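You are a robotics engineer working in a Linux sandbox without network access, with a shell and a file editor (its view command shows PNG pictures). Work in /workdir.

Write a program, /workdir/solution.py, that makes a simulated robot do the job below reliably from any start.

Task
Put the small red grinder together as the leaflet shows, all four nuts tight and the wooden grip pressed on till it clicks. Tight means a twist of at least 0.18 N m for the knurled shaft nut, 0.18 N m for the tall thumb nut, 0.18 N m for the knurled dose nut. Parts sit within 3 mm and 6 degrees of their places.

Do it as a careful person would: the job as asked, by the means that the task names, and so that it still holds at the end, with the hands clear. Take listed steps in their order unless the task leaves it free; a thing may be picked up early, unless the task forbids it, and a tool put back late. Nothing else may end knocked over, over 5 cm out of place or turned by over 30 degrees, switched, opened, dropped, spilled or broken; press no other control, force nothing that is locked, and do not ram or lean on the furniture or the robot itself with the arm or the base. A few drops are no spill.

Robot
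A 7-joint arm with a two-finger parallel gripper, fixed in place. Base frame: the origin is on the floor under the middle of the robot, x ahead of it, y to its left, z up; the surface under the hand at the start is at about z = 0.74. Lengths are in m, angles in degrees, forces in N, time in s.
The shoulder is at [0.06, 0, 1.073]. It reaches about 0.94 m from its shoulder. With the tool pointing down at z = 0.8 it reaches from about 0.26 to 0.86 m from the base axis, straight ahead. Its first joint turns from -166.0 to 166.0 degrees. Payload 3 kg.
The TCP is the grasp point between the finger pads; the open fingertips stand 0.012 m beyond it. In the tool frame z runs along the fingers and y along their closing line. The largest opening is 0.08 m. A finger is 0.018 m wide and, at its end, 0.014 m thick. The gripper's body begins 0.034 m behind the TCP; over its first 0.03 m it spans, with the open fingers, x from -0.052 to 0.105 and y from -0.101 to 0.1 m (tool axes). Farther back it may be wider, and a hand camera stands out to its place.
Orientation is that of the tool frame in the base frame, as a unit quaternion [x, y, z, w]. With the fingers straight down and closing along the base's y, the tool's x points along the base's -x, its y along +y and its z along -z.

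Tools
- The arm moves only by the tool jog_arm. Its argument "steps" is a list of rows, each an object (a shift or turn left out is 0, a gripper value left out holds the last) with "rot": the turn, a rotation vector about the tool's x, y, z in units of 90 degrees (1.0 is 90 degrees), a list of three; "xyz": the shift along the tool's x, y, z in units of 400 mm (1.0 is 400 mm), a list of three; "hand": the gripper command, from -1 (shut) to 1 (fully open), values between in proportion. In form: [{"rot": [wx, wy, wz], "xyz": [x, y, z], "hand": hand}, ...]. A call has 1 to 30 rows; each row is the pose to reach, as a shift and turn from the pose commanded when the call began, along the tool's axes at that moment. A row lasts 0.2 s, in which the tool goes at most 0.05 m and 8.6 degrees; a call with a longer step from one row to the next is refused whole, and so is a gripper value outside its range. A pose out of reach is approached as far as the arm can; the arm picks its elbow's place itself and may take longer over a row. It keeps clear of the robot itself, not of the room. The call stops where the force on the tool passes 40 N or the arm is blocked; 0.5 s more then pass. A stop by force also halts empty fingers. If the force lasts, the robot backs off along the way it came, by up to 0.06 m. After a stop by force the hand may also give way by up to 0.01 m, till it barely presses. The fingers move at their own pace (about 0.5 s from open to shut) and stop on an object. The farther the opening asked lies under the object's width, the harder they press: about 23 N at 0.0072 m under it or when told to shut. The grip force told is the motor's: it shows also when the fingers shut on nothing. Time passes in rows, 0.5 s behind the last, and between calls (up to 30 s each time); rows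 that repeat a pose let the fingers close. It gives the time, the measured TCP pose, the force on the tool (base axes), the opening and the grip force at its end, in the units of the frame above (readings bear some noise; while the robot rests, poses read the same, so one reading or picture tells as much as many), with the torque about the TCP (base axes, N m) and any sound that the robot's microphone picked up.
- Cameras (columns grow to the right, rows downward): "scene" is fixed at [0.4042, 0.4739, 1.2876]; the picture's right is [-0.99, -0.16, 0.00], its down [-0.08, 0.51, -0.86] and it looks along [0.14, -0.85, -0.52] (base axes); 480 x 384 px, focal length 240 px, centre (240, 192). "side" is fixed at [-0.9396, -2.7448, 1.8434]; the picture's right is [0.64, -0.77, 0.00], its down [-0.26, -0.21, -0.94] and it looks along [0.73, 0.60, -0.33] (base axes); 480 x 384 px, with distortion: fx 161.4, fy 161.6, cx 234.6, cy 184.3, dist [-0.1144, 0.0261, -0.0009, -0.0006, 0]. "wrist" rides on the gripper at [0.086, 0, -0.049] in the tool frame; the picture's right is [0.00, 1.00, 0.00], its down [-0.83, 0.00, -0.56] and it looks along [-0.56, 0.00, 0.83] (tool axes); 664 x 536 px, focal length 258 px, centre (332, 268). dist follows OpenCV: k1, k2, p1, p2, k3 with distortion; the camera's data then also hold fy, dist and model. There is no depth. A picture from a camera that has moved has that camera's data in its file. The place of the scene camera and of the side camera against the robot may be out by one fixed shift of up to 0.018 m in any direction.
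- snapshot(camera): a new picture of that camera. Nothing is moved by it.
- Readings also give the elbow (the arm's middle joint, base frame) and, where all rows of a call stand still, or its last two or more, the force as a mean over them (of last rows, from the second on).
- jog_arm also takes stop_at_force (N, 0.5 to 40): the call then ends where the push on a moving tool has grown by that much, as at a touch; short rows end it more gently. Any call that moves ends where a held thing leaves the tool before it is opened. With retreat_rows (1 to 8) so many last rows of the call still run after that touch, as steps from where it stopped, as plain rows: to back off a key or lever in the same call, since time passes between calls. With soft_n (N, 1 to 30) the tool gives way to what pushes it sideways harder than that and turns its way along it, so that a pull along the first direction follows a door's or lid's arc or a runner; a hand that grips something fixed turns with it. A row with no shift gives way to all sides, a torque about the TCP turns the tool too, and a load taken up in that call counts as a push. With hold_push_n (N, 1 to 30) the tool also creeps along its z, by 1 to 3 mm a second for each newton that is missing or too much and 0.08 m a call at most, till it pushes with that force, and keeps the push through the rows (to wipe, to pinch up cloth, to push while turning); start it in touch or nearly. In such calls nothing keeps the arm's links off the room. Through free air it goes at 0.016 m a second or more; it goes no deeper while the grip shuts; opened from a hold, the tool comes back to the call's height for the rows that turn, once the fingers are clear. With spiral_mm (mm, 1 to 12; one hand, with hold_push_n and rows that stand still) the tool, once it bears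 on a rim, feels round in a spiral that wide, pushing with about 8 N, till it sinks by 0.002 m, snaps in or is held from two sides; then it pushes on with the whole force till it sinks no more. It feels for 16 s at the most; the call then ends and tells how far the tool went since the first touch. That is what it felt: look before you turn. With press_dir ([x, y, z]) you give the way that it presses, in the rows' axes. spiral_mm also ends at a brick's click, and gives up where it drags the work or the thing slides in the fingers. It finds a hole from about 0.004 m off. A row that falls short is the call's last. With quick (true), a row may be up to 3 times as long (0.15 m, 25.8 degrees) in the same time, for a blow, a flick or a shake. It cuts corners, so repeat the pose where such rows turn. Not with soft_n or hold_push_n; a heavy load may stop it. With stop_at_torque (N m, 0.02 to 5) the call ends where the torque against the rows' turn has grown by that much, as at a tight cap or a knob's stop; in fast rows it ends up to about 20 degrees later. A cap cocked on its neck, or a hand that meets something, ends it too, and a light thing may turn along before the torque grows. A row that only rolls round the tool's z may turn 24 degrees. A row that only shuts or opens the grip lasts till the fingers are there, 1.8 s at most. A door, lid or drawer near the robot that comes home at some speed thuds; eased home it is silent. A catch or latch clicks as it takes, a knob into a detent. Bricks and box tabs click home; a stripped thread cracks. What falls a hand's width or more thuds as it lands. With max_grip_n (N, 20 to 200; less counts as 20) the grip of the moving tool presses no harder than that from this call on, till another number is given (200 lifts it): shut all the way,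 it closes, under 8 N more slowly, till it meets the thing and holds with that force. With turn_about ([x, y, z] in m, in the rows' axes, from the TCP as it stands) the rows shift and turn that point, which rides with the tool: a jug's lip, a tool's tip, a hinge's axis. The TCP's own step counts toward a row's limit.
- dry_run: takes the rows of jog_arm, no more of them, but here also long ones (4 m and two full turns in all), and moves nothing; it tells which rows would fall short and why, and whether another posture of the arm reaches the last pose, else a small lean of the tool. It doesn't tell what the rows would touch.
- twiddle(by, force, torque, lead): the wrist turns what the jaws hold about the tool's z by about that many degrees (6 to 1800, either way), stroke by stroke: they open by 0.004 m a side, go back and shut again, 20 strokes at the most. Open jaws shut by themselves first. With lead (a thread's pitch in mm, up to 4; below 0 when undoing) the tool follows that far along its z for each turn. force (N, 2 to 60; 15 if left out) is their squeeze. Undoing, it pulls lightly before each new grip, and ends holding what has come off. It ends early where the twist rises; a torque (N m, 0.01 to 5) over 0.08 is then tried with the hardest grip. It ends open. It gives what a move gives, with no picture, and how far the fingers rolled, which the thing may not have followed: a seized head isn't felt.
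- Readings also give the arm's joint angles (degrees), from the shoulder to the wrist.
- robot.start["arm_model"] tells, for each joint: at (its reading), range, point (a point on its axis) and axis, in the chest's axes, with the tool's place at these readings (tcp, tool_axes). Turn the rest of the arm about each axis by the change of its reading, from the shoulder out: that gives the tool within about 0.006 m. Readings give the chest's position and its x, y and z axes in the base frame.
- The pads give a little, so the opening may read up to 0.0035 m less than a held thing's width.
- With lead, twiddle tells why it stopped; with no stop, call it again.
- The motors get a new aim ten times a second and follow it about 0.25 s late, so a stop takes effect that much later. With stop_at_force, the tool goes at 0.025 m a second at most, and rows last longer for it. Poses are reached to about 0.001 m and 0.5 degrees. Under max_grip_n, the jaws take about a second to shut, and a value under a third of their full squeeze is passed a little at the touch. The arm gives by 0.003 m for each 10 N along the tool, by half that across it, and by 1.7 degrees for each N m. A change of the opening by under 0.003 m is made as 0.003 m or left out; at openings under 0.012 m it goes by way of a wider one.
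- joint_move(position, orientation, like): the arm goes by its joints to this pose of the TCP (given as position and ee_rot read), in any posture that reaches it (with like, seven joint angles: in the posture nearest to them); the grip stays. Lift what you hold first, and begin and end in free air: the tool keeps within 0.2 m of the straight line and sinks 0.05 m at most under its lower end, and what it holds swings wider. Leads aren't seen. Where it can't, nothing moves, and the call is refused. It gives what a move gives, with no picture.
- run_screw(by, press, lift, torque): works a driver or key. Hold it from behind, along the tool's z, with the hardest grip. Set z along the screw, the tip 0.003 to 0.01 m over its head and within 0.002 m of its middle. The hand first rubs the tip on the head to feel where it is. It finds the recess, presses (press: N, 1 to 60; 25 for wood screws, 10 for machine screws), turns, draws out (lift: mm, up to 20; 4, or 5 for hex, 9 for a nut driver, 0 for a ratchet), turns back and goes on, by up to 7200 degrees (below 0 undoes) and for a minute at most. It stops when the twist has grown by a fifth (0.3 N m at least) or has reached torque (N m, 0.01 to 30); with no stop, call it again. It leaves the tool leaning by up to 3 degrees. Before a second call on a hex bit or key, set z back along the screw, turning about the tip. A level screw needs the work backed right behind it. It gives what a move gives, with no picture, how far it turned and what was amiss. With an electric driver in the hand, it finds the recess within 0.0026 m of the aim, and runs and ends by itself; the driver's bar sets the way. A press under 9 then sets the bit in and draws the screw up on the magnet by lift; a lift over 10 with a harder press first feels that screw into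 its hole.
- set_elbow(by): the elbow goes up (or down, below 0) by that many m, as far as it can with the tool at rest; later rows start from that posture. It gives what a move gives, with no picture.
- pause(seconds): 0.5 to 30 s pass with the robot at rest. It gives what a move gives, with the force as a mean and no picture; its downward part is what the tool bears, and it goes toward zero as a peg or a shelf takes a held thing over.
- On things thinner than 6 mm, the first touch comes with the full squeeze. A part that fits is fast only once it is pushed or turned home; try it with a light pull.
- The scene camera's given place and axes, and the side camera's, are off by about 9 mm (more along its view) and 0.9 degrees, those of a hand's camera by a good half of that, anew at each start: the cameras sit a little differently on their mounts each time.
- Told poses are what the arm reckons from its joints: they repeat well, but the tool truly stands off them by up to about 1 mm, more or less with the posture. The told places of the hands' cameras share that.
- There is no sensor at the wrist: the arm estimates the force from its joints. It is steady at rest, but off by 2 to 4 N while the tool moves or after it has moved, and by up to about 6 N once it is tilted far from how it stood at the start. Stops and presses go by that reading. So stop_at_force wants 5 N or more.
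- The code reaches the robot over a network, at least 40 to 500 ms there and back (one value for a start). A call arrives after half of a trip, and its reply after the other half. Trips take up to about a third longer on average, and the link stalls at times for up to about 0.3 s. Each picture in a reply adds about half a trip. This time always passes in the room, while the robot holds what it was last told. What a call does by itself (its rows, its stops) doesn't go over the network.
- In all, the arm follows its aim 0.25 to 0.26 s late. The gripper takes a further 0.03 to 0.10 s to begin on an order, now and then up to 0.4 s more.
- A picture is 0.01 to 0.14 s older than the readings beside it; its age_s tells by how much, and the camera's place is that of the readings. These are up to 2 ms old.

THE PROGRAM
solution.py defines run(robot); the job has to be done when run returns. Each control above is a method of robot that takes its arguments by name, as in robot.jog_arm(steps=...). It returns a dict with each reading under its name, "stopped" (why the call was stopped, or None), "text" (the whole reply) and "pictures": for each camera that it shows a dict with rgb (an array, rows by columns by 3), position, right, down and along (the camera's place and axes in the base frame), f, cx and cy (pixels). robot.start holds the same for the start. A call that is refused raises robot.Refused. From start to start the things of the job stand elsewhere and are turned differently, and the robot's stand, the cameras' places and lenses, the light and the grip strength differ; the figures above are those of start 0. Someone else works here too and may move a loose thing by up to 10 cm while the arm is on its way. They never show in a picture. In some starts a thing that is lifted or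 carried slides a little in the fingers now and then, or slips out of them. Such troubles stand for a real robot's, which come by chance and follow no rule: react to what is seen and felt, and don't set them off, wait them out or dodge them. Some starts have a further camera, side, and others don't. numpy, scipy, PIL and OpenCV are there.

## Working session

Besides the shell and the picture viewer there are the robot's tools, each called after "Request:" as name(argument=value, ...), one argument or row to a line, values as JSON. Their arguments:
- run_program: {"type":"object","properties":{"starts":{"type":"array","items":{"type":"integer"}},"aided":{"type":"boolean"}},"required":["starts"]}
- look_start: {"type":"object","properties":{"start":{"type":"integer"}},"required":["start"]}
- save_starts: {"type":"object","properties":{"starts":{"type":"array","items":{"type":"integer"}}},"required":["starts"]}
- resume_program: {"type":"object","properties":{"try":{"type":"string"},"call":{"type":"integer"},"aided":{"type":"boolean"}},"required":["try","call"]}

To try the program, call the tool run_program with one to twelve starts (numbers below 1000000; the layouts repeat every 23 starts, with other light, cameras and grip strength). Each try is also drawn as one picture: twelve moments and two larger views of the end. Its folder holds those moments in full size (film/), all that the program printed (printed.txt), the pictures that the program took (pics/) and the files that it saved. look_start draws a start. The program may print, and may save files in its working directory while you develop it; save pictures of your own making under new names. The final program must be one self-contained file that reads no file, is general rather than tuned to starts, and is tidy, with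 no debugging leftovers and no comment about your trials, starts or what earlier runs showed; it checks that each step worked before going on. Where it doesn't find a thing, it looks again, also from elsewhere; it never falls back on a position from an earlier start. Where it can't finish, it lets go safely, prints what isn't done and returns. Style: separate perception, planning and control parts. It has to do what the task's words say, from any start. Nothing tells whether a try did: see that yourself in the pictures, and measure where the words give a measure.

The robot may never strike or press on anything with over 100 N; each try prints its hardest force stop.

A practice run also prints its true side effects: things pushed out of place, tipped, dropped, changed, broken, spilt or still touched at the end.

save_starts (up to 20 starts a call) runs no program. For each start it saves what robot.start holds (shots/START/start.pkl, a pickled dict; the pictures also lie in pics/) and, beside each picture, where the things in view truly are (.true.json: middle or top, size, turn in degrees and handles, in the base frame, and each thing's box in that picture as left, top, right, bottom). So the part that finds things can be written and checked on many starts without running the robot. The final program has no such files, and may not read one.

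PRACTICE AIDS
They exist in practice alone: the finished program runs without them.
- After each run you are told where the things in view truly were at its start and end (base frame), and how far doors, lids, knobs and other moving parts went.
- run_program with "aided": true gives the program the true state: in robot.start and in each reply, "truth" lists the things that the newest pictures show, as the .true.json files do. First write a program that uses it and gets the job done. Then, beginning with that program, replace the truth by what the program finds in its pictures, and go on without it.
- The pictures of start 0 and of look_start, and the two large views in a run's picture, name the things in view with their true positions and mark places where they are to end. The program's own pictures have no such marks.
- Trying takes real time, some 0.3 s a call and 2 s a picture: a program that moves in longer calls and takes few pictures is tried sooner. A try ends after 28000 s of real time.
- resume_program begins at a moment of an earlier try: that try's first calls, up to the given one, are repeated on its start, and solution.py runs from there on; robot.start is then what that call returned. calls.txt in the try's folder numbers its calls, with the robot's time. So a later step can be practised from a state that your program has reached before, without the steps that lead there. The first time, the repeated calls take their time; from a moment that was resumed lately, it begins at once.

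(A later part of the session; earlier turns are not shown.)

```bash
cd /workdir && cat src/a_geometry.py src/b_kit.py
```

```text
"""Assembles the small red grinder as its leaflet shows.

The file has four parts: geometry (frames, solids and the drawings of the kit), perception
(finding and measuring things with the wrist camera), planning (reach and clearance) and control
(moving the arm and fitting the parts).
"""
import copy
import functools
import itertools
from typing import NamedTuple

import cv2
import numpy as np
from scipy.spatial.transform import Rotation

MM = 0.001
DEG = np.pi / 180
X, Y, Z = np.eye(3)


# ======================================================================================
# Geometry
# ======================================================================================

def frame(position=(0, 0, 0), rotation=None):
    pose = np.eye(4)
    pose[:3, 3] = position
    if rotation is not None:
        pose[:3, :3] = rotation
    return pose


def turn(vector):
    return cv2.Rodrigues(np.asarray(vector, float))[0]


def turn_vector(rotation):
    return Rotation.from_matrix(rotation[:3, :3]).as_rotvec()


def inverse(pose):
    return frame(-pose[:3, :3].T @ pose[:3, 3], pose[:3, :3].T)


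def apply(pose, points):
    return np.asarray(points) @ pose[:3, :3].T + pose[:3, 3]


def shifted(pose, shift):
    return frame(pose[:3, 3] + shift, pose[:3, :3])


def nudged(pose, step):
    """The pose shifted by step[:3] and turned about its own origin by step[3:], in the parent's axes."""
    return frame(pose[:3, 3] + step[:3], turn(step[3:6]) @ pose[:3, :3])


def between(start, goal, shares):
    """Poses on the straight way from start (0) to goal (1)."""
    move = np.r_[goal[:3, 3] - start[:3, 3], turn_vector(goal @ inverse(start))]
    return np.array([nudged(start, share * move) for share in shares])


def apart(first, second):
    """The distance and the angle between two poses."""
    return np.linalg.norm(first[:3, 3] - second[:3, 3]), np.linalg.norm(turn_vector(inverse(first) @ second))


def unit(vectors):
    vectors = np.asarray(vectors, float)
    return vectors / (np.linalg.norm(vectors, axis=-1, keepdims=True) + 1e-12)


def wrap(angle):
    return (angle + np.pi) % (2 * np.pi) - np.pi


def heading(vector):
    return float(np.arctan2(vector[1], vector[0]))


def tilt(pose):
    """How far a pose's z axis leans from straight up."""
    return np.arccos(np.clip(pose[..., 2, 2], -1, 1))


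def level(angle):
    return np.array([np.cos(angle), np.sin(angle), 0.0 * angle])


def line_points(start, end, step):
    count = int(np.clip(np.linalg.norm(end - start) / step, 1, 40))
    share = (np.arange(count)[:, None] + 0.5) / count
    return start + share * (end - start), np.tile(unit(end - start), (count, 1))


class Round:
    """A cylinder, cone or tube along z, given in mm; radius and bore may be (bottom, top) pairs."""

    def __init__(self, z0, z1, radius, bore=0.0, at=(0, 0), gap=0.0, rims="bt"):
        self.z = np.array([z0, z1]) * MM
        self.radius = np.ones(2) * radius * MM
        self.bore = np.ones(2) * bore * MM
        self.at = np.array([at[0], at[1], 0.0]) * MM
        self.gap = gap * DEG
        self.rims = rims

    def circle(self, radius, z, step):
        count = int(np.clip(2 * np.pi * radius / step, 10, 90))
        angle = self.gap + (np.arange(count) + 0.5) * 2 * (np.pi - self.gap) / count
        cos, sin = np.cos(angle), np.sin(angle)
        return self.at + np.c_[radius * cos, radius * sin, 0 * cos + z], np.c_[-sin, cos, 0 * cos]

    def outline(self, eye, step):
        """Points and directions of the edges that may show from the eye."""
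        found = [self.circle(radii[end], self.z[end], step) for end in (0, 1) if "bt"[end] in self.rims
                 for radii in (self.radius, self.bore) if radii[end] > 0]
        eye = eye - self.at
        slope = (self.radius[1] - self.radius[0]) / (self.z[1] - self.z[0])
        cosine = (self.radius[0] + slope * (eye[2] - self.z[0])) / (np.hypot(eye[0], eye[1]) + 1e-9)
        if abs(cosine) < 0.95 and self.z[1] - self.z[0] > 2.5 * MM:
            for side in (-1, 1):
                angle = heading(eye) + side * np.arccos(cosine)
                if abs(wrap(angle)) >= self.gap:
                    ends = self.at + self.radius[:, None] * level(angle) + self.z[:, None] * Z
                    found.append(line_points(ends[0], ends[1], step))
        return found

    def distance(self, points):
        """About how far the points are outside the solid (below 0 inside)."""
        local = points - self.at
        rho = np.hypot(local[..., 0], local[..., 1])
        share = np.clip((local[..., 2] - self.z[0]) / (self.z[1] - self.z[0]), 0, 1)
        across = rho - (self.radius[0] + share * (self.radius[1] - self.radius[0]))
        if self.bore.any():
            across = np.maximum(across, self.bore[0] + share * (self.bore[1] - self.bore[0]) - rho)
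        if self.gap:
            across = np.maximum(across, rho * (self.gap - np.abs(np.arctan2(local[..., 1], local[..., 0]))))
        along = np.maximum(self.z[0] - local[..., 2], local[..., 2] - self.z[1])
        return np.where((across > 0) & (along > 0), np.hypot(across, along), np.maximum(across, along))

    def skin(self, step):
        """Points all over the surface."""
        corners = np.array([[self.bore[0], self.z[0]], [self.radius[0], self.z[0]],
                            [self.radius[1], self.z[1]], [self.bore[1], self.z[1]], [self.bore[0], self.z[0]]])
        rings = []
        for start, end in zip(corners, corners[1:]):
            for radius, z in np.linspace(start, end, int(np.linalg.norm(end - start) / step) + 2)[:-1]:
                angle = np.linspace(self.gap, 2 * np.pi - self.gap, int(2 * np.pi * radius / step) + 2)
                rings.append(np.c_[radius * np.cos(angle), radius * np.sin(angle), 0 * angle + z])
        return self.at + np.vstack(rings)

    def hull(self):
        angle = np.linspace(0, 2 * np.pi, 24, endpoint=False)
        return self.at + np.vstack([np.c_[radius * np.cos(angle), radius * np.sin(angle), 0 * angle + z]
                                    for radius, z in zip(self.radius, self.z)])

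    def bounds(self):
        reach = self.radius.max()
        return self.at + [-reach, -reach, self.z[0]], self.at + [reach, reach, self.z[1]]

    def hides(self, points, eye):
        enter, leave = box_crossing(points, eye, *self.bounds())
        hidden = np.zeros(len(points), bool)
        near = np.flatnonzero(enter < leave)
        if len(near):
            count = 40 if self.bore.any() else 12
            share = enter[near, None] + (leave - enter)[near, None] * np.linspace(0.02, 0.98, count)
            samples = points[near, None] + share[..., None] * (eye - points[near, None])
            hidden[near] = (self.distance(samples) < -0.15 * MM).any(axis=1)
        return hidden


class Block:
    """A box given in mm by its x, y and z spans, then turned by pitch degrees about y and yaw about z."""

    def __init__(self, xs, ys, zs, yaw=0.0, pitch=0.0, edges="xyz"):
        self.edges = edges
        self.low, self.high = np.sort(np.array([xs, ys, zs], float) * MM).T
        self.axes = turn(Z * yaw * DEG) @ turn(Y * pitch * DEG)

    def outline(self, eye, step):
        found = []
        for axis in range(3):
            if "xyz"[axis] not in self.edges or self.high[axis] - self.low[axis] < 2.5 * MM:
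                continue
            for first, second in itertools.product((self.low, self.high), repeat=2):
                start = self.low.copy()
                start[axis - 1], start[axis - 2] = first[axis - 1], second[axis - 2]
                end = start.copy()
                end[axis] = self.high[axis]
                found.append(line_points(self.axes @ start, self.axes @ end, step))
        return found

    def distance(self, points):
        local = points @ self.axes
        outside = np.maximum(self.low - local, local - self.high)
        return np.linalg.norm(np.maximum(outside, 0), axis=-1) + np.minimum(outside.max(axis=-1), 0)

    def skin(self, step):
        ticks = [np.linspace(low, high, int((high - low) / step) + 2) for low, high in zip(self.low, self.high)]
        faces = [np.meshgrid(*(tick[[0, -1]] if index == axis else tick for index, tick in enumerate(ticks)))
                 for axis in range(3)]
        return np.vstack([np.stack(face, axis=-1).reshape(-1, 3) for face in faces]) @ self.axes.T

    def hull(self):
        return np.array(list(itertools.product(*zip(self.low, self.high)))) @ self.axes.T

    def bounds(self):
        return self.hull().min(axis=0), self.hull().max(axis=0)

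    def hides(self, points, eye):
        enter, leave = box_crossing(points @ self.axes, eye @ self.axes,
                                    self.low + 0.15 * MM, self.high - 0.15 * MM)
        return enter < leave


def box_crossing(points, eye, low, high):
    """Where the lines from the points (0) to the eye (1) enter and leave a box."""
    way = eye - points + 1e-12
    first, second = (low - points) / way, (high - points) / way
    return np.maximum(np.minimum(first, second).max(axis=1), 0), np.minimum(np.maximum(first, second).min(axis=1), 1)


class Shape:
    """A thing made of solids."""

    def __init__(self, *solids):
        self.solids = solids
        lows, highs = zip(*(solid.bounds() for solid in solids))
        self.low, self.high = np.min(lows, axis=0), np.max(highs, axis=0)
        self.middle = (self.low + self.high) / 2
        self.span = float(np.linalg.norm(self.high - self.low)) / 2

    def hides(self, points, eye):
        hidden = np.zeros(len(points), bool)
        near = np.flatnonzero(np.less(*box_crossing(points, eye, self.low, self.high)))
        for solid in self.solids if len(near) else ():
            hidden[near] |= solid.hides(points[near], eye)
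        return hidden

    def outline(self, eye, step):
        points, ways = map(np.vstack, zip(*(edge for solid in self.solids for edge in solid.outline(eye, step))))
        seen = ~self.hides(points, eye)
        return points[seen], ways[seen]

    @functools.lru_cache(maxsize=None)
    def skin(self, step):
        return np.vstack([solid.skin(step) for solid in self.solids])

    def distance(self, points):
        return np.min([solid.distance(points) for solid in self.solids], axis=0)


# The grinder's frame has its origin on the table under the burr shaft, x toward the doser and y
# toward the lever. A part's frame has its origin in the middle of its foot, z up as it is fitted.

TABLE = 0.74
PITCH = 1.25 * MM
PAD_MIDDLE = 3.4 * MM
TOP_LOW, TOP_HIGH = np.array([-260, -605]) * MM, np.array([284, 605]) * MM

# Colours against the table's: the middle and the width of log green, log red/green and log blue/green.
TINTS = {
    "black": ((-1.5, 0.04, 0.02), (0.7, 0.15, 0.15)), "steel": ((0, 0, 0.01), (1.6, 0.11, 0.13)),
    "brass": ((-0.3, 0.24, -0.78), (1.2, 0.18, 0.32)), "blue": ((-0.6, -0.35, 0.4), (1.2, 0.3, 0.3)),
    "red": ((-0.8, 1.05, -0.03), (1.2, 0.55, 0.25)), "wood": ((-0.1, 0.25, -0.34), (0.9, 0.14, 0.17)),
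    "amber": ((-0.28, 0.34, -0.46), (0.8, 0.16, 0.2)), "pale blue": ((-0.1, -0.14, 0.07), (0.7, 0.09, 0.11))}
ANY_TEXTURE, PLAIN, TOOTHED = ((0, 1), (1, 1)), ((0.5, 0.75), (1.15, 0.5)), ((0.45, 0.65), (0.4, 1.4))


def lugs(inner, outer):
    """The two brackets by which a fixture is screwed to the table."""
    return [solid for side in (1, -1) for solid in (
        Block((-11.5, 11.5), (side * inner, side * outer), (0, 2.6)),
        Round(2.6, 6, 4, at=(0, side * (outer - 10)), rims="b"))]


def knob(foot, top, radius):
    return Round(foot, top - 3, radius, rims="b"), Round(top - 3, top, (radius, radius - 1.5), rims="t")


def finger_blocks(inner, outer):
    """The room that the fingers sweep between two openings."""
    return [Block((-width, width), (side * (inner / 2 / MM + near), side * (outer / 2 / MM + far)), span)
            for side in (1, -1) for width, near, far, span in
            ((9, 0, 14, (-6, 12)), (10.5, 7, 21, (-19, -4)), (11, 13, 27, (-34, -16)))]


HAND = Shape(Block((-22, 22), (-102, 102), (-34, -60)), Block((-31, 31), (-103, 103), (-55, -105)),
             Block((-52, -22), (-19, 19), (-34, -80)),
             Block((24, 52), (-24, 24), (-121, -95), pitch=-34.5), Block((31, 92), (-24, 24), (-66, -100)),
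             Round(-170, -105, 46), Block((-30, 30), (-92, 0), (-105, -152)))


class Hold:
    """A stretch of a thing that the fingers can pinch, in mm.

    The pads' middle goes to one of the heights, the lowest by choice, and the fingers stay above the floor.
    It may stop short of the axis by one of the backs. Places lie off the axis, on a wall; turns is the
    number of ways round the axis that are tried.
    """

    def __init__(self, width, span, heights, floor=-99, backs=(0,), places=((0, 0),), turns=36, cost=0.0):
        self.width = width * MM
        self.span = np.array(span) * MM
        self.heights = np.array(heights) * MM
        self.floor = floor * MM
        self.backs = np.array(backs) * MM
        self.places = np.array(places) * MM
        self.turns = turns
        self.cost = cost


def wall(radius):
    return (0, radius), (0, -radius)


class Kind:
    """A kind of thing on the table.

    It has a drawing, a colour, and looks the same so many times in a turn (folds; 0 if it is round). textures weigh
    a match by how busy its top or its underside looks. A thing that rolls may lie or stand on its head from the start.
    The spare holds serve only to turn it over when it has fallen.
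    """

    def __init__(self, name, tint, folds, *solids, holds=(), spare_holds=(), rolls=False, reversible=False,
                 textures=(ANY_TEXTURE, ANY_TEXTURE)):
        self.name = name
        self.tint = tint
        self.folds = folds
        self.shape = Shape(*solids)
        self.holds = holds
        self.spare_holds = spare_holds
        self.rolls = rolls
        self.reversible = reversible
        self.textures = textures

    def centre(self):
        """Its centre of mass."""
        cells = np.mgrid[tuple(map(slice, self.shape.low, self.shape.high, [41j] * 3))].reshape(3, -1).T
        return cells[self.shape.distance(cells) < 0].mean(axis=0)

    def grounded(self, rotation):
        """The pose, so turned, in which it touches a level top at height 0 with its middle over the origin."""
        middle = rotation @ (self.shape.middle * Z)
        return frame((-middle[0], -middle[1], -(self.shape.skin(2 * MM) @ rotation[2]).min()), rotation)

    def resting(self, degrees):
        return self.grounded(turn(Y * degrees * DEG))

    def tips_to(self, rotations):
        """For a full circle of rotations, the tilt at which it comes to rest when it is let go at each."""
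        heights = -((self.shape.skin(2 * MM) - self.centre) @ rotations[:, 2].T).min(axis=0)
        here = every = np.arange(len(rotations))
        for _ in every:
            around = (here[:, None] + [0, -1, 1]) % len(every)
            here = around[every, heights[around].argmin(axis=1)]
        return tilt(rotations[here])

    def settled(self, pose):
        """The pose in which it comes to rest on the table when it is let go at the given one."""
        spot = np.r_[apply(pose, self.shape.middle)[:2], TABLE]
        if pose[2, 2] > 0.9:
            return frame(spot, turn(Z * heading(pose[:3, 0]))) @ self.resting(0)
        return frame(spot, turn(Z * heading(pose[:3, 2]))) @ self.resting(90)


class Thing:
    """A thing on the table, as last seen."""

    def __init__(self, kind, pose, loose=False):
        self.kind = kind
        self.loose = loose
        self.move(pose)

    def move(self, pose):
        self.pose = pose
        corners = apply(pose, np.vstack([solid.hull() for solid in self.shape.solids]))
        self.low, self.high = corners.min(axis=0), corners.max(axis=0)

    @property
    def shape(self):
        return self.kind.shape

    @property
    def middle(self):
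        return apply(self.pose, self.shape.middle)

    @property
    def lying(self):
        return abs(self.pose[2, 2]) < 0.7

    def versions(self):
        """A copy of the thing, and if its ends are alike, one taken the other way up."""
        flipped = self.pose @ frame(self.shape.high[2] * Z, turn(X * np.pi))
        return [Thing(self.kind, pose) for pose in [self.pose] + [flipped] * self.kind.reversible]

    def points(self):
        return apply(self.pose, self.shape.skin(self.shape.span / 2))


BODY = Kind(
    "grinder body", "red", 1,
    Block((-73, 198), (-73.7, 73.7), (0, 16)),
    Round(16, 133, 66, rims="b"), Round(133, 145, 66.8),
    Round(145, 160, 4.7, rims="b"), Round(160, 174, 3.9, rims="t"),
    *(Round(145, 189, 3.8, at=(0, side * 54)) for side in (1, -1)),
    Block((62.2, 70.2), (-14.3, 14.3), (100, 176.4)), Block((31.5, 62.2), (-10.7, 10.7), (145, 162.5)),
    Round(86, 100, 48, at=(112, 0), rims="b"), Round(100, 108, 48, bore=45.3, at=(112, 0), rims="t"),
    Round(100, 157, 4, at=(112, 0)),
    Block((103.4, 120.6), (40, 100), (85, 90)), Round(90, 102, 2.8, at=(112, 90)),
    *(Block((72, 184), (side * 51.2, side * 60.2), (16, 24), edges="x") for side in (1, -1)),
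    *(Block((184, 196), (side * 52, side * 60.2), (16, 24), edges="") for side in (1, -1)),
    Block((72, 79), (-60, 60), (16, 24), edges=""),
    *(Block((58, 135), (side * 29, side * 35), (47, 53), edges="") for side in (1, -1)),
    *lugs(74, 97))
EASEL = Kind("easel", "steel", 1,
             Block((-190, 0), (-209, 209), (0, 3)), Block((-3, 0), (-209, 209), (0, 305), pitch=-30),
             *(Block((-174, -171), (side * 122, side * 127), (-55, 163), pitch=17, edges="") for side in (1, -1)))
NEXT_TABLE = Kind("things on the next table", "wood", 1, Block((-300, 300), (-790, -680), (0, 100)))
RACK = Kind("rack", "wood", 2, Block((-19.5, 19.5), (-105, 105), (0, 10.3)), *lugs(105, 127),
            *(Round(10.3, 20, 3, at=(0, 55 * place), rims="") for place in (-1.5, -0.5, 0.5, 1.5)))
STAND = Kind("ring stand", "wood", 2, Round(0, 16, 36, bore=22), *lugs(35, 56))
CARRIER = Kind("burr carrier", "steel", 3, Round(0, 8, 25.5), Round(8, 15, 12, bore=4.8),
               *(Block((25, 28.5), (-2, 2), (0, 8), yaw=120 * lug) for lug in range(3)),
               holds=[Hold(24, (8, 15), [17], floor=8), Hold(51, (0, 8), [9], floor=0, cost=0.5)],
               textures=(PLAIN, PLAIN))
RING = Kind("burr ring", "steel", 0, Round(0, 9, 25, bore=12.8),
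            holds=[Hold(50, (0, 9), [9, 12.5, 14], floor=0)], textures=(TOOTHED, PLAIN))
SHAFT_NUT = Kind("shaft nut", "brass", 0, Round(0, 14, 15, bore=4.1), reversible=True,
                 holds=[Hold(30, (0, 14), [10, 16], floor=0)])
SPRING = Kind("spring", "blue", 0, Round(1.2, 20.8, 6.5, bore=4.8), Block((5, 6), (-0.5, 0.5), (0, 22), edges=""),
              rolls=True, reversible=True, holds=[Hold(14, (0, 22), [12, 17, 22], backs=(0, 4, 6, 8))])
HOUSING = Kind("burr housing", "brass", 1, Round(0, 34, 35.9), Round(34, 50, 27, bore=22.7),
               *(Block((-10, 10), (side * 34, side * 64), (21.5, 25.8)) for side in (1, -1)),
               *(Round(25.8, 25.85, 4.4, at=(0, side * 54), rims="t") for side in (1, -1)),
               holds=[Hold(54, (34, 50), [44, 50], floor=34)], spare_holds=[Hold(72, (0, 20), [5], turns=12, cost=1)])
THUMB_NUT = Kind("thumb nut", "black", 0, Round(0, 24, 8), Round(24, 38, 13), rolls=True,
                 holds=[Hold(26, (24, 38), [31, 36], backs=(0, 3)), Hold(16, (0, 24), [5, 10], backs=(0, 4), cost=1.5)])
STAR = Kind("doser star", "steel", 6, Round(0, 20, 11, bore=4.4),
            *(Block((10, 37), (-1.5, 1.5), (0, 12), yaw=30 + 60 * vane) for vane in range(6)),
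            holds=[Hold(22, (12, 20), [21.5], floor=12)],
            spare_holds=[Hold(3, (0, 12), [2], places=((30, 0), (34, 0), (-30, 0), (-34, 0)), turns=12)])
PLATE = Kind("dose plate", "brass", 0, Round(0, 3, 29), Round(3, 14, 11, bore=4.4),
             holds=[Hold(22, (3, 14), [13, 17], floor=3)], spare_holds=[Hold(58, (0, 3), [5])])
SWEEPER = Kind("sweeper", "steel", 2, Round(0, 12, 11, bore=4.4),
               *(Block((-2, 2), (side * 10, side * 34), (0, 7)) for side in (1, -1)),
               holds=[Hold(22, (0, 12), [10, 15], floor=0)], spare_holds=[Hold(68, (0, 7), [7], turns=4, cost=1)])
DOSE_NUT = Kind("dose nut", "red", 0, Round(0, 18, 14, bore=4.1), reversible=True,
                holds=[Hold(28, (0, 18), [12, 19], floor=0)])
GLASS = Kind("doser glass", "pale blue", 1, Round(0, 78, 43, bore=40, gap=28),
             *(Block((40, 43), (-1, 1), (0, 78), yaw=side * 28) for side in (1, -1)),
             reversible=True, holds=[Hold(4, (0, 78), [68, 73], places=wall(41))])
GRIP = Kind("wooden grip", "wood", 0, Round(0, 13, 9.1, rims="b"), Round(13, 27.5, (9.1, 12.2), rims=""),
            Round(27.5, 33.7, (12.2, 11), rims="t"), Round(33.7, 36, (11, 4), rims=""), rolls=True,
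            holds=[Hold(24, (22, 33), [27, 31], backs=(0, 3)), Hold(18, (0, 14), [1, 5], backs=(0, 4), cost=1.5)])
SMALL_LID = Kind("small lid", "steel", 0, Round(0, 6, 39, rims="b"), Round(6, 9, 44), *knob(9, 30, 8),
                 holds=[Hold(16, (9, 28), [20, 26, 30], floor=9)])
HOPPER = Kind("hopper", "amber", 0, Round(0, 10, 19, bore=14, rims="b"), Round(10, 20, 22, bore=14, rims=""),
              Round(20, 61, (22, 55), bore=(18, 52.5), rims=""), Round(61, 98, 55, bore=52.5, rims="t"),
              holds=[Hold(3.3, (61, 98), [88, 93], places=wall(53.4))])
GUARD = Kind("finger guard", "black", 0, Round(0, 37, 20, rims=""), Round(37, 40, 30), *knob(40, 75, 7),
             holds=[Hold(14, (40, 73), [64, 71], floor=40)], spare_holds=[Hold(60, (37, 40), [42], cost=1)])
LARGE_LID = Kind("large lid", "black", 0, Round(0, 6, 51, rims="b"), Round(6, 9, 56), *knob(9, 30, 8),
                 holds=[Hold(16, (9, 28), [20, 26, 30], floor=9)])
TRAY = Kind("grounds tray", "black", 2, Block((-56, 56), (-48, 48), (0, 2.5), edges=""),
            *(Block((-54, 54), (side * inner, side * 49.7), (2.5, 15.6), edges=edges)
              for side in (1, -1) for inner, edges in ((47.5, ""), (49.6, "x"))),
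            *(Block((side * inner, side * 57.7), (-46, 46), (2.5, 15.6), edges=edges)
              for side in (1, -1) for inner, edges in ((55.5, ""), (57.6, "y"))),
            holds=[Hold(2.5, (2, 16), [12.5], floor=4.5, turns=2, cost=0.02 * (40 - abs(along)),
                        places=((along, 48.7), (along, -48.7))) for along in (-40, -25, 0, 25, 40)])


# All that is to be found besides the body and the easels, the easiest first.
INVENTORY = (TRAY, LARGE_LID, HOPPER, GLASS, SMALL_LID, HOUSING, RACK, STAND, GUARD, PLATE, CARRIER, RING, STAR,
             SWEEPER, SHAFT_NUT, DOSE_NUT, THUMB_NUT, THUMB_NUT, GRIP, SPRING, SPRING)


class Step:
    """One part of the leaflet, in mm in the grinder's frame.

    The part meets its shaft or socket `entry` above its seat. It comes straight down or by one of the ways (corners,
    counted from the end), and is left `proud` or `short` of its seat; finish names what takes it the rest of the way.
    It may be let go one of the drops too high. A keyed part has to face the right way; the others spin freely.
    """

    def __init__(self, kind, seat, entry, proud=0, short=0, finish=None, yaw=0, keyed=False, drops=(0, 4, 8), ways=((),)):
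        self.kind = kind
        self.seat = frame(np.array(seat) * MM, turn(Z * yaw * DEG))
        self.entry = entry * MM
        self.offset = np.array([short, 0, proud]) * MM
        self.finish = finish
        self.keyed = keyed
        self.drops = np.array(drops) * MM
        self.ways = [np.array(way) * MM for way in ways]

    def landing(self, body):
        return body @ shifted(self.seat, self.offset)

    def takes(self, pose, wanted, finished, aligned):
        """Whether a pose is near enough to the wanted one. Till it is finished, a part may stand off more."""
        off, shape = inverse(wanted) @ pose, self.kind.shape
        shift = (apply(off, shape.middle) - shape.middle) / (np.array([4, 4, 2.8]) * MM + 0.4 * self.offset * (not finished))
        swing, most = turn_vector(off), (5 if finished else 9) * DEG
        return (np.linalg.norm(shift) < 1 and np.hypot(*swing[:2]) < min(most, 3 * MM / shape.high[1])
                and abs(swing[2]) * bool(self.kind.folds) * aligned < most)


STEPS = (
    Step(CARRIER, (0, 0, 145), 29),
    Step(RING, (0, 0, 153), 21),
    Step(SHAFT_NUT, (0, 0, 162), 12, proud=7, finish="screw", drops=(0,)),
    *(Step(SPRING, (0, side * 54, 145), 44, drops=(0, 6, 12, 18)) for side in (1, -1)),
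    Step(HOUSING, (0, 0, 147), 27, keyed=True),
    *(Step(THUMB_NUT, (0, side * 54, 173), 16, proud=7, finish="screw", drops=(0,)) for side in (1, -1)),
    Step(STAR, (112, 0, 100), 57),
    Step(PLATE, (112, 0, 120), 37),
    Step(SWEEPER, (112, 0, 134), 23),
    Step(DOSE_NUT, (112, 0, 146), 11, proud=7, finish="screw", drops=(0,)),
    Step(GLASS, (112, 0, 100), 77, yaw=180, keyed=True),
    Step(GRIP, (112, 90, 90), 12, proud=4, finish="press", drops=(0,)),
    Step(SMALL_LID, (112, 0, 172), 6),
    Step(HOPPER, (0, 0, 184), 13),
    Step(GUARD, (0, 0, 198), 85, drops=(0, 4, 8, 14)),
    Step(LARGE_LID, (0, 0, 276), 6),
    Step(TRAY, (137, 0, 16), 17, short=39, finish="push", keyed=True, drops=(0,),
         ways=[((0, 0, 1.5), (28, side * 3.5, 1.5), (28, -side * 2.5, 1.5), (28, -side * 2.5, 17), (28, side * 104, 17))
               for side in (1, -1)]))


# The parts that stay in sight and that later work might disturb.
OUTERMOST = (GRIP, SMALL_LID, LARGE_LID)
```

```bash
cd /workdir && cat src/c_view.py src/d_find.py
```

```text
# ======================================================================================
# Perception
# ======================================================================================

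class Mount:
    """Where the wrist camera sits: as told against the tool, and how far the truth is from that."""

    def __init__(self):
        self.samples = []
        self.told = np.eye(4)
        self.error = np.eye(4)

    def note(self, tool, camera):
        self.samples.append(inverse(tool) @ camera)
        stack = np.array(self.samples)
        self.told = frame(np.median(stack[:, :3, 3], axis=0), Rotation.from_matrix(stack[:, :3, :3]).mean().as_matrix())

    @property
    def true(self):
        return self.told @ self.error


class View:
    """One picture of the wrist camera."""

    def __init__(self, picture, tool, opening, mount):
        self.focal = float(picture["f"])
        self.centre = np.array([picture["cx"], picture["cy"]]) - 0.5
        self.lens = np.array([[self.focal, 0, self.centre[0]], [0, self.focal, self.centre[1]], Z])
        self.rgb = np.ascontiguousarray(picture["rgb"], np.uint8)
        if picture.get("dist") is not None:
            lens = self.lens @ np.diag([1, picture.get("fy", self.focal) / self.focal, 1])
            self.rgb = cv2.undistort(self.rgb, lens, np.array(picture["dist"], float), None, self.lens)
        left, _, right = np.linalg.svd(np.c_[picture["right"], picture["down"], picture["along"]])
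        self.told = frame(picture["position"], left @ right)
        self.opening = opening
        self.mount = mount
        self.tints = {}
        self.masks = {}
        mount.note(tool, self.told)

    @property
    def camera(self):
        return self.told @ self.mount.error

    @property
    def tool(self):
        return self.told @ inverse(self.mount.told)

    def tones(self):
        """The picture on a scale on which grain is about even from dark to light."""
        return cv2.GaussianBlur(np.sqrt(self.rgb.astype(np.float32) + 8), (0, 0), 0.6)

    def grain(self):
        return grain_field(self.tones)

    def from_tool(self):
        """The same picture with the tool's frame for the world."""
        view = copy.copy(self)
        view.told, view.masks = self.mount.told, {}
        return view

    def pixels(self, in_camera):
        return self.focal * in_camera[..., :2] / np.maximum(in_camera[..., 2:], 1e-3) + self.centre

    def project(self, points):
        return self.pixels(apply(inverse(self.camera), points))

    def paint(self, canvas, shape, pose):
        """Fills the shape's silhouette on the canvas."""
        for solid in shape.solids:
            points = apply(inverse(self.camera) @ pose, solid.hull())
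            if points[:, 2].max() > 0.01:
                hull = cv2.convexHull(np.clip(self.pixels(points[points[:, 2] > 0.01]), -4000, 4000).astype(np.float32))
                cv2.fillConvexPoly(canvas, np.round(hull * 8).astype(np.int32), 1, shift=3)
        return canvas

    def clear(self):
        """The pixels that the hand does not cover."""
        in_sight = Shape(HAND.solids[0], *finger_blocks(self.opening, self.opening))
        hand = self.paint(np.zeros(self.rgb.shape[:2], np.uint8), in_sight, self.tool)
        reach = 5 if self.mount.error[:3, 3].any() else 51
        clear = 1 - cv2.dilate(hand, np.ones((reach, reach), np.uint8))
        clear[:3], clear[-3:], clear[:, :3], clear[:, -3:] = 0, 0, 0, 0
        return clear

    def shows(self, pixels):
        return sample(self.clear, pixels, cv2.INTER_NEAREST) > 0

    def uncovered(self, screens):
        """The pixels that neither the hand nor the given (shape, pose) pairs cover."""
        free = self.clear.copy()
        for shape, pose in screens:
            key = shape, pose.tobytes()
            if key not in self.masks:
                self.masks[key] = np.packbits(self.paint(np.zeros_like(free), shape, pose), axis=1)
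            free &= ~np.unpackbits(self.masks[key], axis=1, count=free.shape[1])
        return free

    def over_table(self, body):
        """The pixels that show the table's top, short of its edges, or the grinder."""
        camera, (rows, columns) = inverse(body) @ self.camera, np.indices(self.clear.shape)
        rays = np.dstack([columns, rows, np.ones_like(rows)]) @ (camera[:3, :3] @ np.linalg.inv(self.lens)).T
        x, y = np.moveaxis(camera[:2, 3] - camera[2, 3] * rays[..., :2] / np.minimum(rays[..., 2:], -1e-6), 2, 0)
        inside = (x > TOP_LOW[0] - 0.1) & (x < TOP_HIGH[0] - 7 * MM) & (np.abs(y) < TOP_HIGH[1] - 7 * MM)
        return inside | (self.uncovered([(BODY.shape, body)]) < self.clear)

    def tint(self, name, body):
        """How well each pixel has the named colour (0 to 255), judged against that of the table's top."""
        if name not in self.tints:
            logs = np.log(cv2.GaussianBlur(self.rgb.astype(np.float32), (0, 0), 0.7) + 8)
            mix = np.float32([[0, 1, 0], [1, -1, 0], [0, -1, 1]])
            cells = np.mgrid[TOP_LOW[0] + 0.1:TOP_HIGH[0]:0.01, TOP_LOW[1]:TOP_HIGH[1]:0.01, 0:1].reshape(3, -1).T
            pixels = self.project(apply(body, cells))
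            pixels = pixels[sample(self.uncovered([(BODY.shape, body)]), pixels, cv2.INTER_NEAREST) > 0]
            table = np.median((sample(logs, pixels) if len(pixels) else logs[0]) @ mix.T, axis=0)
            middle, width = np.float32(TINTS[name])
            off = cv2.transform(logs, np.c_[mix, -table - middle] / width[:, None])
            off = cv2.transform(off * off, np.ones((1, 3)))
            self.tints[name] = (255 / (1 + off * off * off)).astype(np.uint8)
        return self.tints[name]


def sample(image, pixels, interpolation=cv2.INTER_LINEAR):
    """The image at the given pixel places; 0 outside it."""
    pixels = np.clip(pixels, -9999, 9999).astype(np.float32)
    if pixels.size == 0:
        return np.zeros(pixels.shape[:-1] + image.shape[2:], image.dtype)
    grids = [pixels] if pixels.ndim == 3 else np.array_split(pixels[None], 1 + len(pixels) // 30000, axis=1)
    values = np.hstack([cv2.remap(image, grid, None, interpolation) for grid in grids])
    return values.reshape(pixels.shape[:-1] + image.shape[2:])


def screened(points, eye, screens):
    """Which points the (shape, pose) pairs hide from the eye."""
    hidden = np.zeros(len(points), bool)
    for shape, pose in screens:
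        local = inverse(pose)
        hidden |= shape.hides(apply(local, points), apply(local, eye))
    return hidden


def visible_outline(view, shape, pose, screens=(), spacing=3.0):
    """The shape's visible edge points in the camera's frame, with their pixels and picture normals."""
    placed = inverse(view.camera) @ pose
    distance = np.linalg.norm(apply(placed, shape.middle))
    points, ways = shape.outline(inverse(placed)[:3, 3], spacing * distance / view.focal)
    in_camera = apply(placed, points)
    pixels = view.pixels(in_camera)
    ways = view.pixels(apply(placed, points + ways * 1e-4)) - pixels
    keep = view.shows(pixels) & (in_camera[:, 2] > 0.02)
    keep[keep] = ~screened(apply(pose, points[keep]), view.camera[:3, 3], screens)
    return in_camera[keep], pixels[keep], unit(np.c_[-ways[:, 1], ways[:, 0]])[keep]


def edge_offsets(view, pixels, normals, reach):
    """How far along the normals the picture's edges lie from the pixels, and how much to trust each."""
    ticks = np.arange(-reach - 1, reach + 1.01, 0.25)
    across = pixels[:, None] + ticks[:, None] * normals[:, None]
    along = np.c_[-normals[:, 1], normals[:, 0]][:, None]
    profile = sum(sample(view.tones, across + side * along, cv2.INTER_CUBIC) for side in (-1, 0, 1)) / 3
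    slope = np.linalg.norm(profile[:, 4:] - profile[:, :-4], axis=2)
    ticks = ticks[3:-3]
    before, here, after = slope[:, :-2], slope[:, 1:-1], slope[:, 2:]
    merit = np.where((here >= before) & (here > after), np.minimum(here, 3), 0) * np.exp(-(ticks / reach) ** 2)
    best = np.arange(len(pixels)), merit.argmax(axis=1)
    bend = before[best] - 2 * here[best] + after[best] - 1e-9
    offsets = ticks[best[1]] + 0.25 * np.clip(0.5 * (before[best] - after[best]) / bend, -1, 1)
    return offsets, np.clip((here[best] - 0.2) / 0.6, 0, 1) * (merit[best] > 0)


def fit(shape, pose, views, spread, reaches=(4, 2.5, 1.5), screens=(), axes=(np.eye(3),) * 2, mount_spread=None):
    """Moves the pose till the shape's edges lie on those of the views.

    spread is the doubt about the three shifts and three turns along the two sets of axes; 0 holds one fast.
    With mount_spread the camera's mount is fitted as well.
    """
    spread = np.r_[spread, np.zeros(6) if mount_spread is None else mount_spread]
    moved = np.zeros(12)
    for reach in reaches:
        slopes, offsets, trust = [], [], []
        for view in views:
            points, pixels, normals = visible_outline(view, shape, pose, screens)
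            if not len(points):
                continue
            pull = view.focal / points[:, 2:] * np.c_[normals, -(normals * points[:, :2]).sum(axis=1) / points[:, 2]]
            world_pull = pull @ view.camera[:3, :3].T
            lever = apply(view.camera, points) - pose[:3, 3]
            slopes.append(np.c_[world_pull @ axes[0], np.cross(lever, world_pull) @ axes[1], -pull, -np.cross(points, pull)])
            offset, weight = edge_offsets(view, pixels, normals, reach)
            offsets.append(offset)
            trust.append(weight)
        if not slopes:
            break
        slopes, offsets, trust = np.vstack(slopes) * spread, np.concatenate(offsets), np.concatenate(trust)
        step = np.zeros(12)
        for width in (0.8, 0.6, 0.45, 0.3, 0.25, 0.25):
            weighted = slopes.T * trust / (1 + ((offsets - slopes @ step) / (width * reach)) ** 2)
            step = np.linalg.solve(weighted @ slopes + np.eye(12), weighted @ offsets - moved)
        moved += step
        step *= spread
        pose = nudged(pose, np.r_[axes[0] @ step[:3], axes[1] @ step[3:6]])
        if mount_spread is not None:
            views[0].mount.error = views[0].mount.error @ frame(step[6:9], turn(step[9:]))
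    return pose


def grain_field(tones):
    """Edge directions as doubled-angle vectors whose length saturates with contrast."""
    dx, dy = cv2.Sobel(tones, cv2.CV_32F, 1, 0, scale=0.125), cv2.Sobel(tones, cv2.CV_32F, 0, 1, scale=0.125)
    add = np.ones((1, 3), np.float32)
    xx, yy, xy = cv2.transform(dx * dx, add), cv2.transform(dy * dy, add), cv2.transform(dx * dy, add)
    return np.dstack([xx - yy, 2 * xy]) / (xx + yy + 0.3 ** 2)[..., None]


def doubled(normals):
    return np.stack([normals[..., 0] ** 2 - normals[..., 1] ** 2, 2 * normals[..., 0] * normals[..., 1]], axis=-1)


class Chart:
    """A level grid of cells, onto which pictures are laid flat."""

    def __init__(self, pose, low, high, cell):
        self.pose = pose @ frame((low[0], low[1], 0))
        self.cell = cell
        self.size = tuple(int((top - bottom) / cell) + 1 for bottom, top in zip(low, high))

    def place(self, column, row):
        return apply(self.pose, np.stack([column, row, 0 * row], axis=-1) * self.cell)

    def window(self, middle, reach):
        """The part of the chart about a point, and the slices of its cells."""
        middle = apply(inverse(self.pose), middle)[:2]
        low = np.clip((middle - reach) // self.cell, 0, np.array(self.size) - 8).astype(int)
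        high = np.clip((middle + reach) // self.cell, low + 8, self.size).astype(int)
        return (Chart(self.pose, low * self.cell, (high - 0.5) * self.cell, self.cell),
                (slice(low[1], high[1]), slice(low[0], high[0])))

    def lay(self, view, image, height):
        """The image as it would lie on the plane at that height over the chart."""
        placed = inverse(view.camera) @ shifted(self.pose, height * Z)
        plane = np.c_[placed[:3, :2] * self.cell, placed[:3, 3]]
        flat = cv2.warpPerspective(image, view.lens @ plane, self.size, flags=cv2.INTER_LINEAR | cv2.WARP_INVERSE_MAP)
        flat[plane[2, 0] * np.arange(self.size[0]) + plane[2, 1] * np.arange(self.size[1])[:, None] < -plane[2, 2]] = 0
        return flat

    def ring_score(self, view, radius, height):
        """For each cell, how much of a circle of that radius and height shows around it."""
        grain = grain_field(self.lay(view, view.tones, height)) * self.lay(view, view.clear, height)[..., None]
        reach = int(radius / self.cell) + 3
        rows, columns = np.mgrid[-reach:reach + 1, -reach:reach + 1]
        band = np.exp(-(np.hypot(rows, columns) - radius / self.cell) ** 2)
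        kernel = band / band.sum() * np.exp(2j * np.arctan2(rows, columns))
        return sum(cv2.filter2D(layer, -1, np.float32(weights), borderType=cv2.BORDER_CONSTANT)
                   for layer, weights in zip(cv2.split(grain), (kernel.real, kernel.imag)))

    def peaks(self, score, count, apart):
        """The places of the best scores that lie so far apart and come near the very best."""
        score, least = score.copy(), 0.35 * score.max()
        for _ in range(count):
            _, best, _, (column, row) = cv2.minMaxLoc(score)
            if best <= least:
                return
            cv2.circle(score, (column, row), int(apart / self.cell), -9, -1)
            yield self.place(column, row)


def support(shape, pose, view, screens=(), spacing=3.0):
    """How well the picture bears out each visible edge point of the shape, from -1 to 1."""
    _, pixels, normals = visible_outline(view, shape, pose, screens, spacing)
    return (sample(view.grain, pixels) * doubled(normals)).sum(axis=1)


def find_body(view):
    """The grinder's pose, if the view shows its round top and the doser beside it."""
    chart = Chart(frame(TABLE * Z), (-0.4, -0.9), (0.9, 0.9), 2 * MM)
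    best, found = 0.4, None
    for place in chart.peaks(chart.ring_score(view, 66.8 * MM, 145 * MM), 4, 20 * MM):
        guesses = np.array([frame(place, turn(Z * yaw * DEG)) for yaw in range(0, 360, 3)])
        scores = sweep(BODY.shape, guesses, [view], 6 * MM)
        pose = fit(BODY.shape, guesses[scores.argmax()], [view], np.r_[6 * MM, 6 * MM, 5 * MM, 0, 0, 3 * DEG],
                   (5, 4, 3, 2, 1.5))
        edges = support(BODY.shape, pose, view)
        if edges.sum() / (len(edges) + 60) > best:
            best, found = edges.sum() / (len(edges) + 60), pose
    return found


def find_easels(body, views):
    """The two easels behind the grinder: the leaflet's faces it, the other is seen from behind."""
    found = []
    for place, yaw in (((-200, 340, 0), 0), ((-420, -120, 0), 180)):
        pose = body @ frame(np.array(place) * MM, turn(Z * yaw * DEG))
        for shift, count, swing in ((9 * MM, 11, 2 * DEG), (3 * MM, 4, 0.5 * DEG)):
            guesses = neighbours(pose, shift, count, np.arange(-6, 7) * swing)
            pose = guesses[sweep(EASEL.shape, guesses, views, shift, [(BODY.shape, body)]).argmax()]
        found.append(Thing(EASEL, pose))
    return found


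def neighbours(pose, step, count, yaws):
    """The pose shifted over a level grid and turned about the upright through its origin."""
    ticks = np.arange(-count, count + 1) * step
    poses = np.array([frame(pose[:3, 3], turn(Z * yaw) @ pose[:3, :3]) for yaw in yaws]).repeat(len(ticks) ** 2, axis=0)
    poses[:, :2, 3] += np.tile(list(itertools.product(ticks, ticks)), (len(yaws), 1))
    return poses


def sweep(shape, poses, views, blur, screens=(), eye=10 * Z):
    """How well the views bear out the shape's outline, as it shows from the eye, at each of many like poses."""
    middle = poses[len(poses) // 2]
    points, ways = shape.outline(apply(inverse(middle), eye), max(shape.span / 8, 2.5 * MM))
    points, ways = np.float32(np.c_[points, np.ones(len(points))].T), np.float32(ways.T)
    scores = np.zeros(len(poses))
    for view in views:
        onto = np.float32(view.lens @ (inverse(view.camera) @ poses)[:, :3])
        u, v, depth = (onto @ points).transpose(1, 0, 2)
        du, dv, deeper = (onto[..., :3] @ ways).transpose(1, 0, 2)
        u, v = u / np.maximum(depth, 1e-3), v / np.maximum(depth, 1e-3)
        du, dv = du - u * deeper, dv - v * deeper
        distance = np.linalg.norm(apply(middle, shape.middle) - view.camera[:3, 3])
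        grain = cv2.GaussianBlur(view.grain * view.uncovered(screens)[..., None], (0, 0),
                                 0.5 * blur * view.focal / distance)
        grain = sample(grain, np.dstack([u, v]))
        match = (grain[..., 0] * (dv * dv - du * du) - grain[..., 1] * 2 * du * dv) / (du * du + dv * dv + 1e-9)
        scores += (match * (depth > 0)).mean(axis=1)
    return scores


class Search:
    """Looks for things on a part of the table in a set of views."""

    def __init__(self, body, views, low=TOP_LOW, high=TOP_HIGH):
        self.body = body
        self.views = views
        self.chart = Chart(body, low, high, 1.6 * MM)

    def promise(self, kind, rest, known):
        """For each cell, how much it looks like the place of such a thing at that rest."""
        masks = [(thing.shape, thing.pose) for thing in known
                 if thing.kind.tint == kind.tint or thing.shape.high[2] > 40 * MM]
        height = apply(rest, kind.shape.middle)[2]
        first, second = np.zeros((2,) + self.chart.size[::-1], np.float32)
        for view in self.views:
            chart, cells = self.chart.window(view.camera[:3, 3] + 0.2 * view.camera[:3, 2], 0.27)
            tint = chart.lay(view, view.tint(kind.tint, self.body) * view.uncovered(masks), height) / np.float32(255)
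            score = blurred(tint, 0.45 * kind.shape.span / chart.cell)
            rings = [chart.ring_score(view, radius, z) for radius, z in top_circles(kind, rest) if score.max() > 0.1]
            if rings:
                score *= 0.15 + np.mean(rings, axis=0)
            second[cells] = np.maximum(second[cells], np.minimum(first[cells], score))
            first[cells] = np.maximum(first[cells], score)
        return first + second

    def best_views(self, shape, pose, screens):
        """The views that show the most of the shape, and from the nearest."""
        points = apply(pose, shape.skin(shape.span / 2))
        merits = []
        for view in self.views:
            seen = view.shows(view.project(points))
            seen[seen] = ~screened(points[seen], view.camera[:3, 3], screens)
            merits.append(seen.mean() ** 3 / max(np.linalg.norm(view.camera[:3, 3] - points.mean(axis=0)), 3 * shape.span) ** 2)
        return [self.views[index] for index in np.argsort(merits)[::-1][:3] if merits[index] > 0.3 * max(merits) > 0]

    def examine(self, kind, rest, place, known):
        """Fits the thing about a place; gives its score and pose."""
        shape = kind.shape
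        screens = [(thing.shape, thing.pose) for thing in known if thing.shape.high[2] > 25 * MM]
        views = self.best_views(shape, frame(place) @ rest, screens)
        if not views:
            return 0.0, None
        lying = abs(rest[2, 2]) < 0.7
        folds = 1 if lying else kind.folds
        step = max(shape.span / 14, 1.5 * MM) * (1.4 if lying else 1)
        yaws = np.arange(0, 360 / folds, 10 if lying else 6) * DEG if folds else [0]
        beneath = [thing.shape.solids[0].bounds()[1][2] for thing in known if thing.shape.high[2] < 25 * MM
                   and thing.shape.distance(apply(inverse(thing.pose), place + MM * Z)) < 6 * MM]
        guesses = np.vstack([neighbours(frame(place + lift * Z), step, 4, yaws) @ rest
                             for lift in [0] + [share * max(beneath) for share in (0.5, 1) if beneath]])
        pose = guesses[sweep(shape, guesses, views, step).argmax()]
        pose = settle(kind, pose, views, screens, step, (3, 2.5, 2, 1.5))
        if any(overlap(shape, pose, thing) > 0.4 for thing in known):
            return 0.0, None
        return likeness(kind, pose, views, self.body, screens), pose

    def find(self, kind, known):
        """The score and pose of the best match of that kind apart from the known things."""
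        best = 0.0, None
        for rest in map(kind.resting, (0, 85, 180)[:1 + kind.rolls + (kind.rolls > kind.reversible)]):
            for place in self.chart.peaks(self.promise(kind, rest, known), 4, 0.7 * kind.shape.span):
                match = self.examine(kind, rest, place, known)
                best = max(best, match, key=lambda entry: entry[0])
                if match[0] > 0.7:
                    break
        return best


def settle(kind, pose, views, screens, doubt, reaches):
    """Fits a thing that is at rest: standing flat, lying, or leaning on something."""
    lying, leaning = abs(pose[2, 2]) < 0.7, abs(pose[2, 2]) < 0.999
    slopes = (6, 5 * bool(kind.folds)) if lying else (3, 3) if leaning else (0.7, 0.7)
    spread = np.r_[doubt, doubt, (3 if kind.rolls or leaning else 0.7) * MM, np.radians([*slopes, 5 * bool(lying or kind.folds)])]
    return fit(kind.shape, pose, views, spread, reaches, screens, [turn(Z * (heading(pose[:3, 2]) + np.pi / 2))] * 2)


def facing(pose, views, screens):
    """The housing's pose, turned by half a turn if the red arrow on its shoulder shows that it faces the other way."""
    votes = 0.0
    for view, side in itertools.product(views, (1, -1)):
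        points = apply(pose, side * 31 * MM * level(np.radians([0, 22, -22])).T + 34.3 * MM * Z)
        pixels = view.project(points)
        if view.shows(pixels).all() and not screened(points, view.camera[:3, 3], [(HOUSING.shape, pose), *screens]).any():
            redness = np.log(sample(view.rgb, pixels) + 8.0) @ [1, -1, 0]
            votes += side * (redness[0] - redness[1:].max() - 0.19)
    return pose @ frame(rotation=turn(Z * np.pi * (votes < -0.1)))


def blurred(image, width):
    shrink = max(1, int(width / 4))
    small = cv2.resize(image, None, fx=1 / shrink, fy=1 / shrink, interpolation=cv2.INTER_AREA)
    return cv2.resize(cv2.GaussianBlur(small, (0, 0), width / shrink, borderType=cv2.BORDER_CONSTANT), image.shape[::-1])


def top_circles(kind, rest):
    """The radii and heights of the level circles that show from above at that rest."""
    if abs(rest[2, 2]) < 0.9:
        return []
    end = int(rest[2, 2] > 0)
    circles = [(radii[end], solid.z[end]) for solid in kind.shape.solids
               if isinstance(solid, Round) and not solid.at.any() and "bt"[end] in solid.rims
               for radii in (solid.radius, solid.bore) if radii[end] > 0]
    return [(radius, apply(rest, z * Z)[2]) for radius, z in circles]


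def overlap(shape, pose, thing):
    """The share of the shape's surface that lies within the thing or on its surface."""
    if np.linalg.norm(apply(pose, shape.middle) - thing.middle) > shape.span + thing.shape.span:
        return 0.0
    return np.mean(thing.shape.distance(apply(inverse(thing.pose) @ pose, shape.skin(shape.span / 5))) < 0.7 * MM)


def likeness(kind, pose, views, body, screens=()):
    """How well edges, colour and texture in the views bear out such a thing at that pose; about 1 at best."""
    edges, inside, outside, texture = [], [], [], []
    for view in views:
        edges.append(support(kind.shape, pose, view, screens))
        tint = view.tint(kind.tint, body) / np.float32(255)
        silhouette = view.paint(np.zeros_like(view.clear), kind.shape, pose)
        free = view.uncovered(screens) > 0
        inside.append(tint[(silhouette > 0) & free])
        outside.append(tint[(cv2.dilate(silhouette, np.ones((7, 7))) > silhouette) & free])
        lines = np.zeros_like(silhouette)
        lines[tuple(np.round(visible_outline(view, kind.shape, pose, (), 1.0)[1]).astype(int).T[::-1])] = 1
        texture.append(np.linalg.norm(view.grain[(silhouette > cv2.dilate(lines, np.ones((3, 3)))) & free], axis=1))
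    edge, inside, outside, texture = (np.concatenate(values).sum() / (len(np.concatenate(values)) + 5)
                                      for values in (edges, inside, outside, texture))
    score = edge * (1 + 0.5 * (inside - outside)) * min(1.0, inside / 0.45)
    return score * np.interp(texture, *kind.textures[int(pose[2, 2] < 0)])
```

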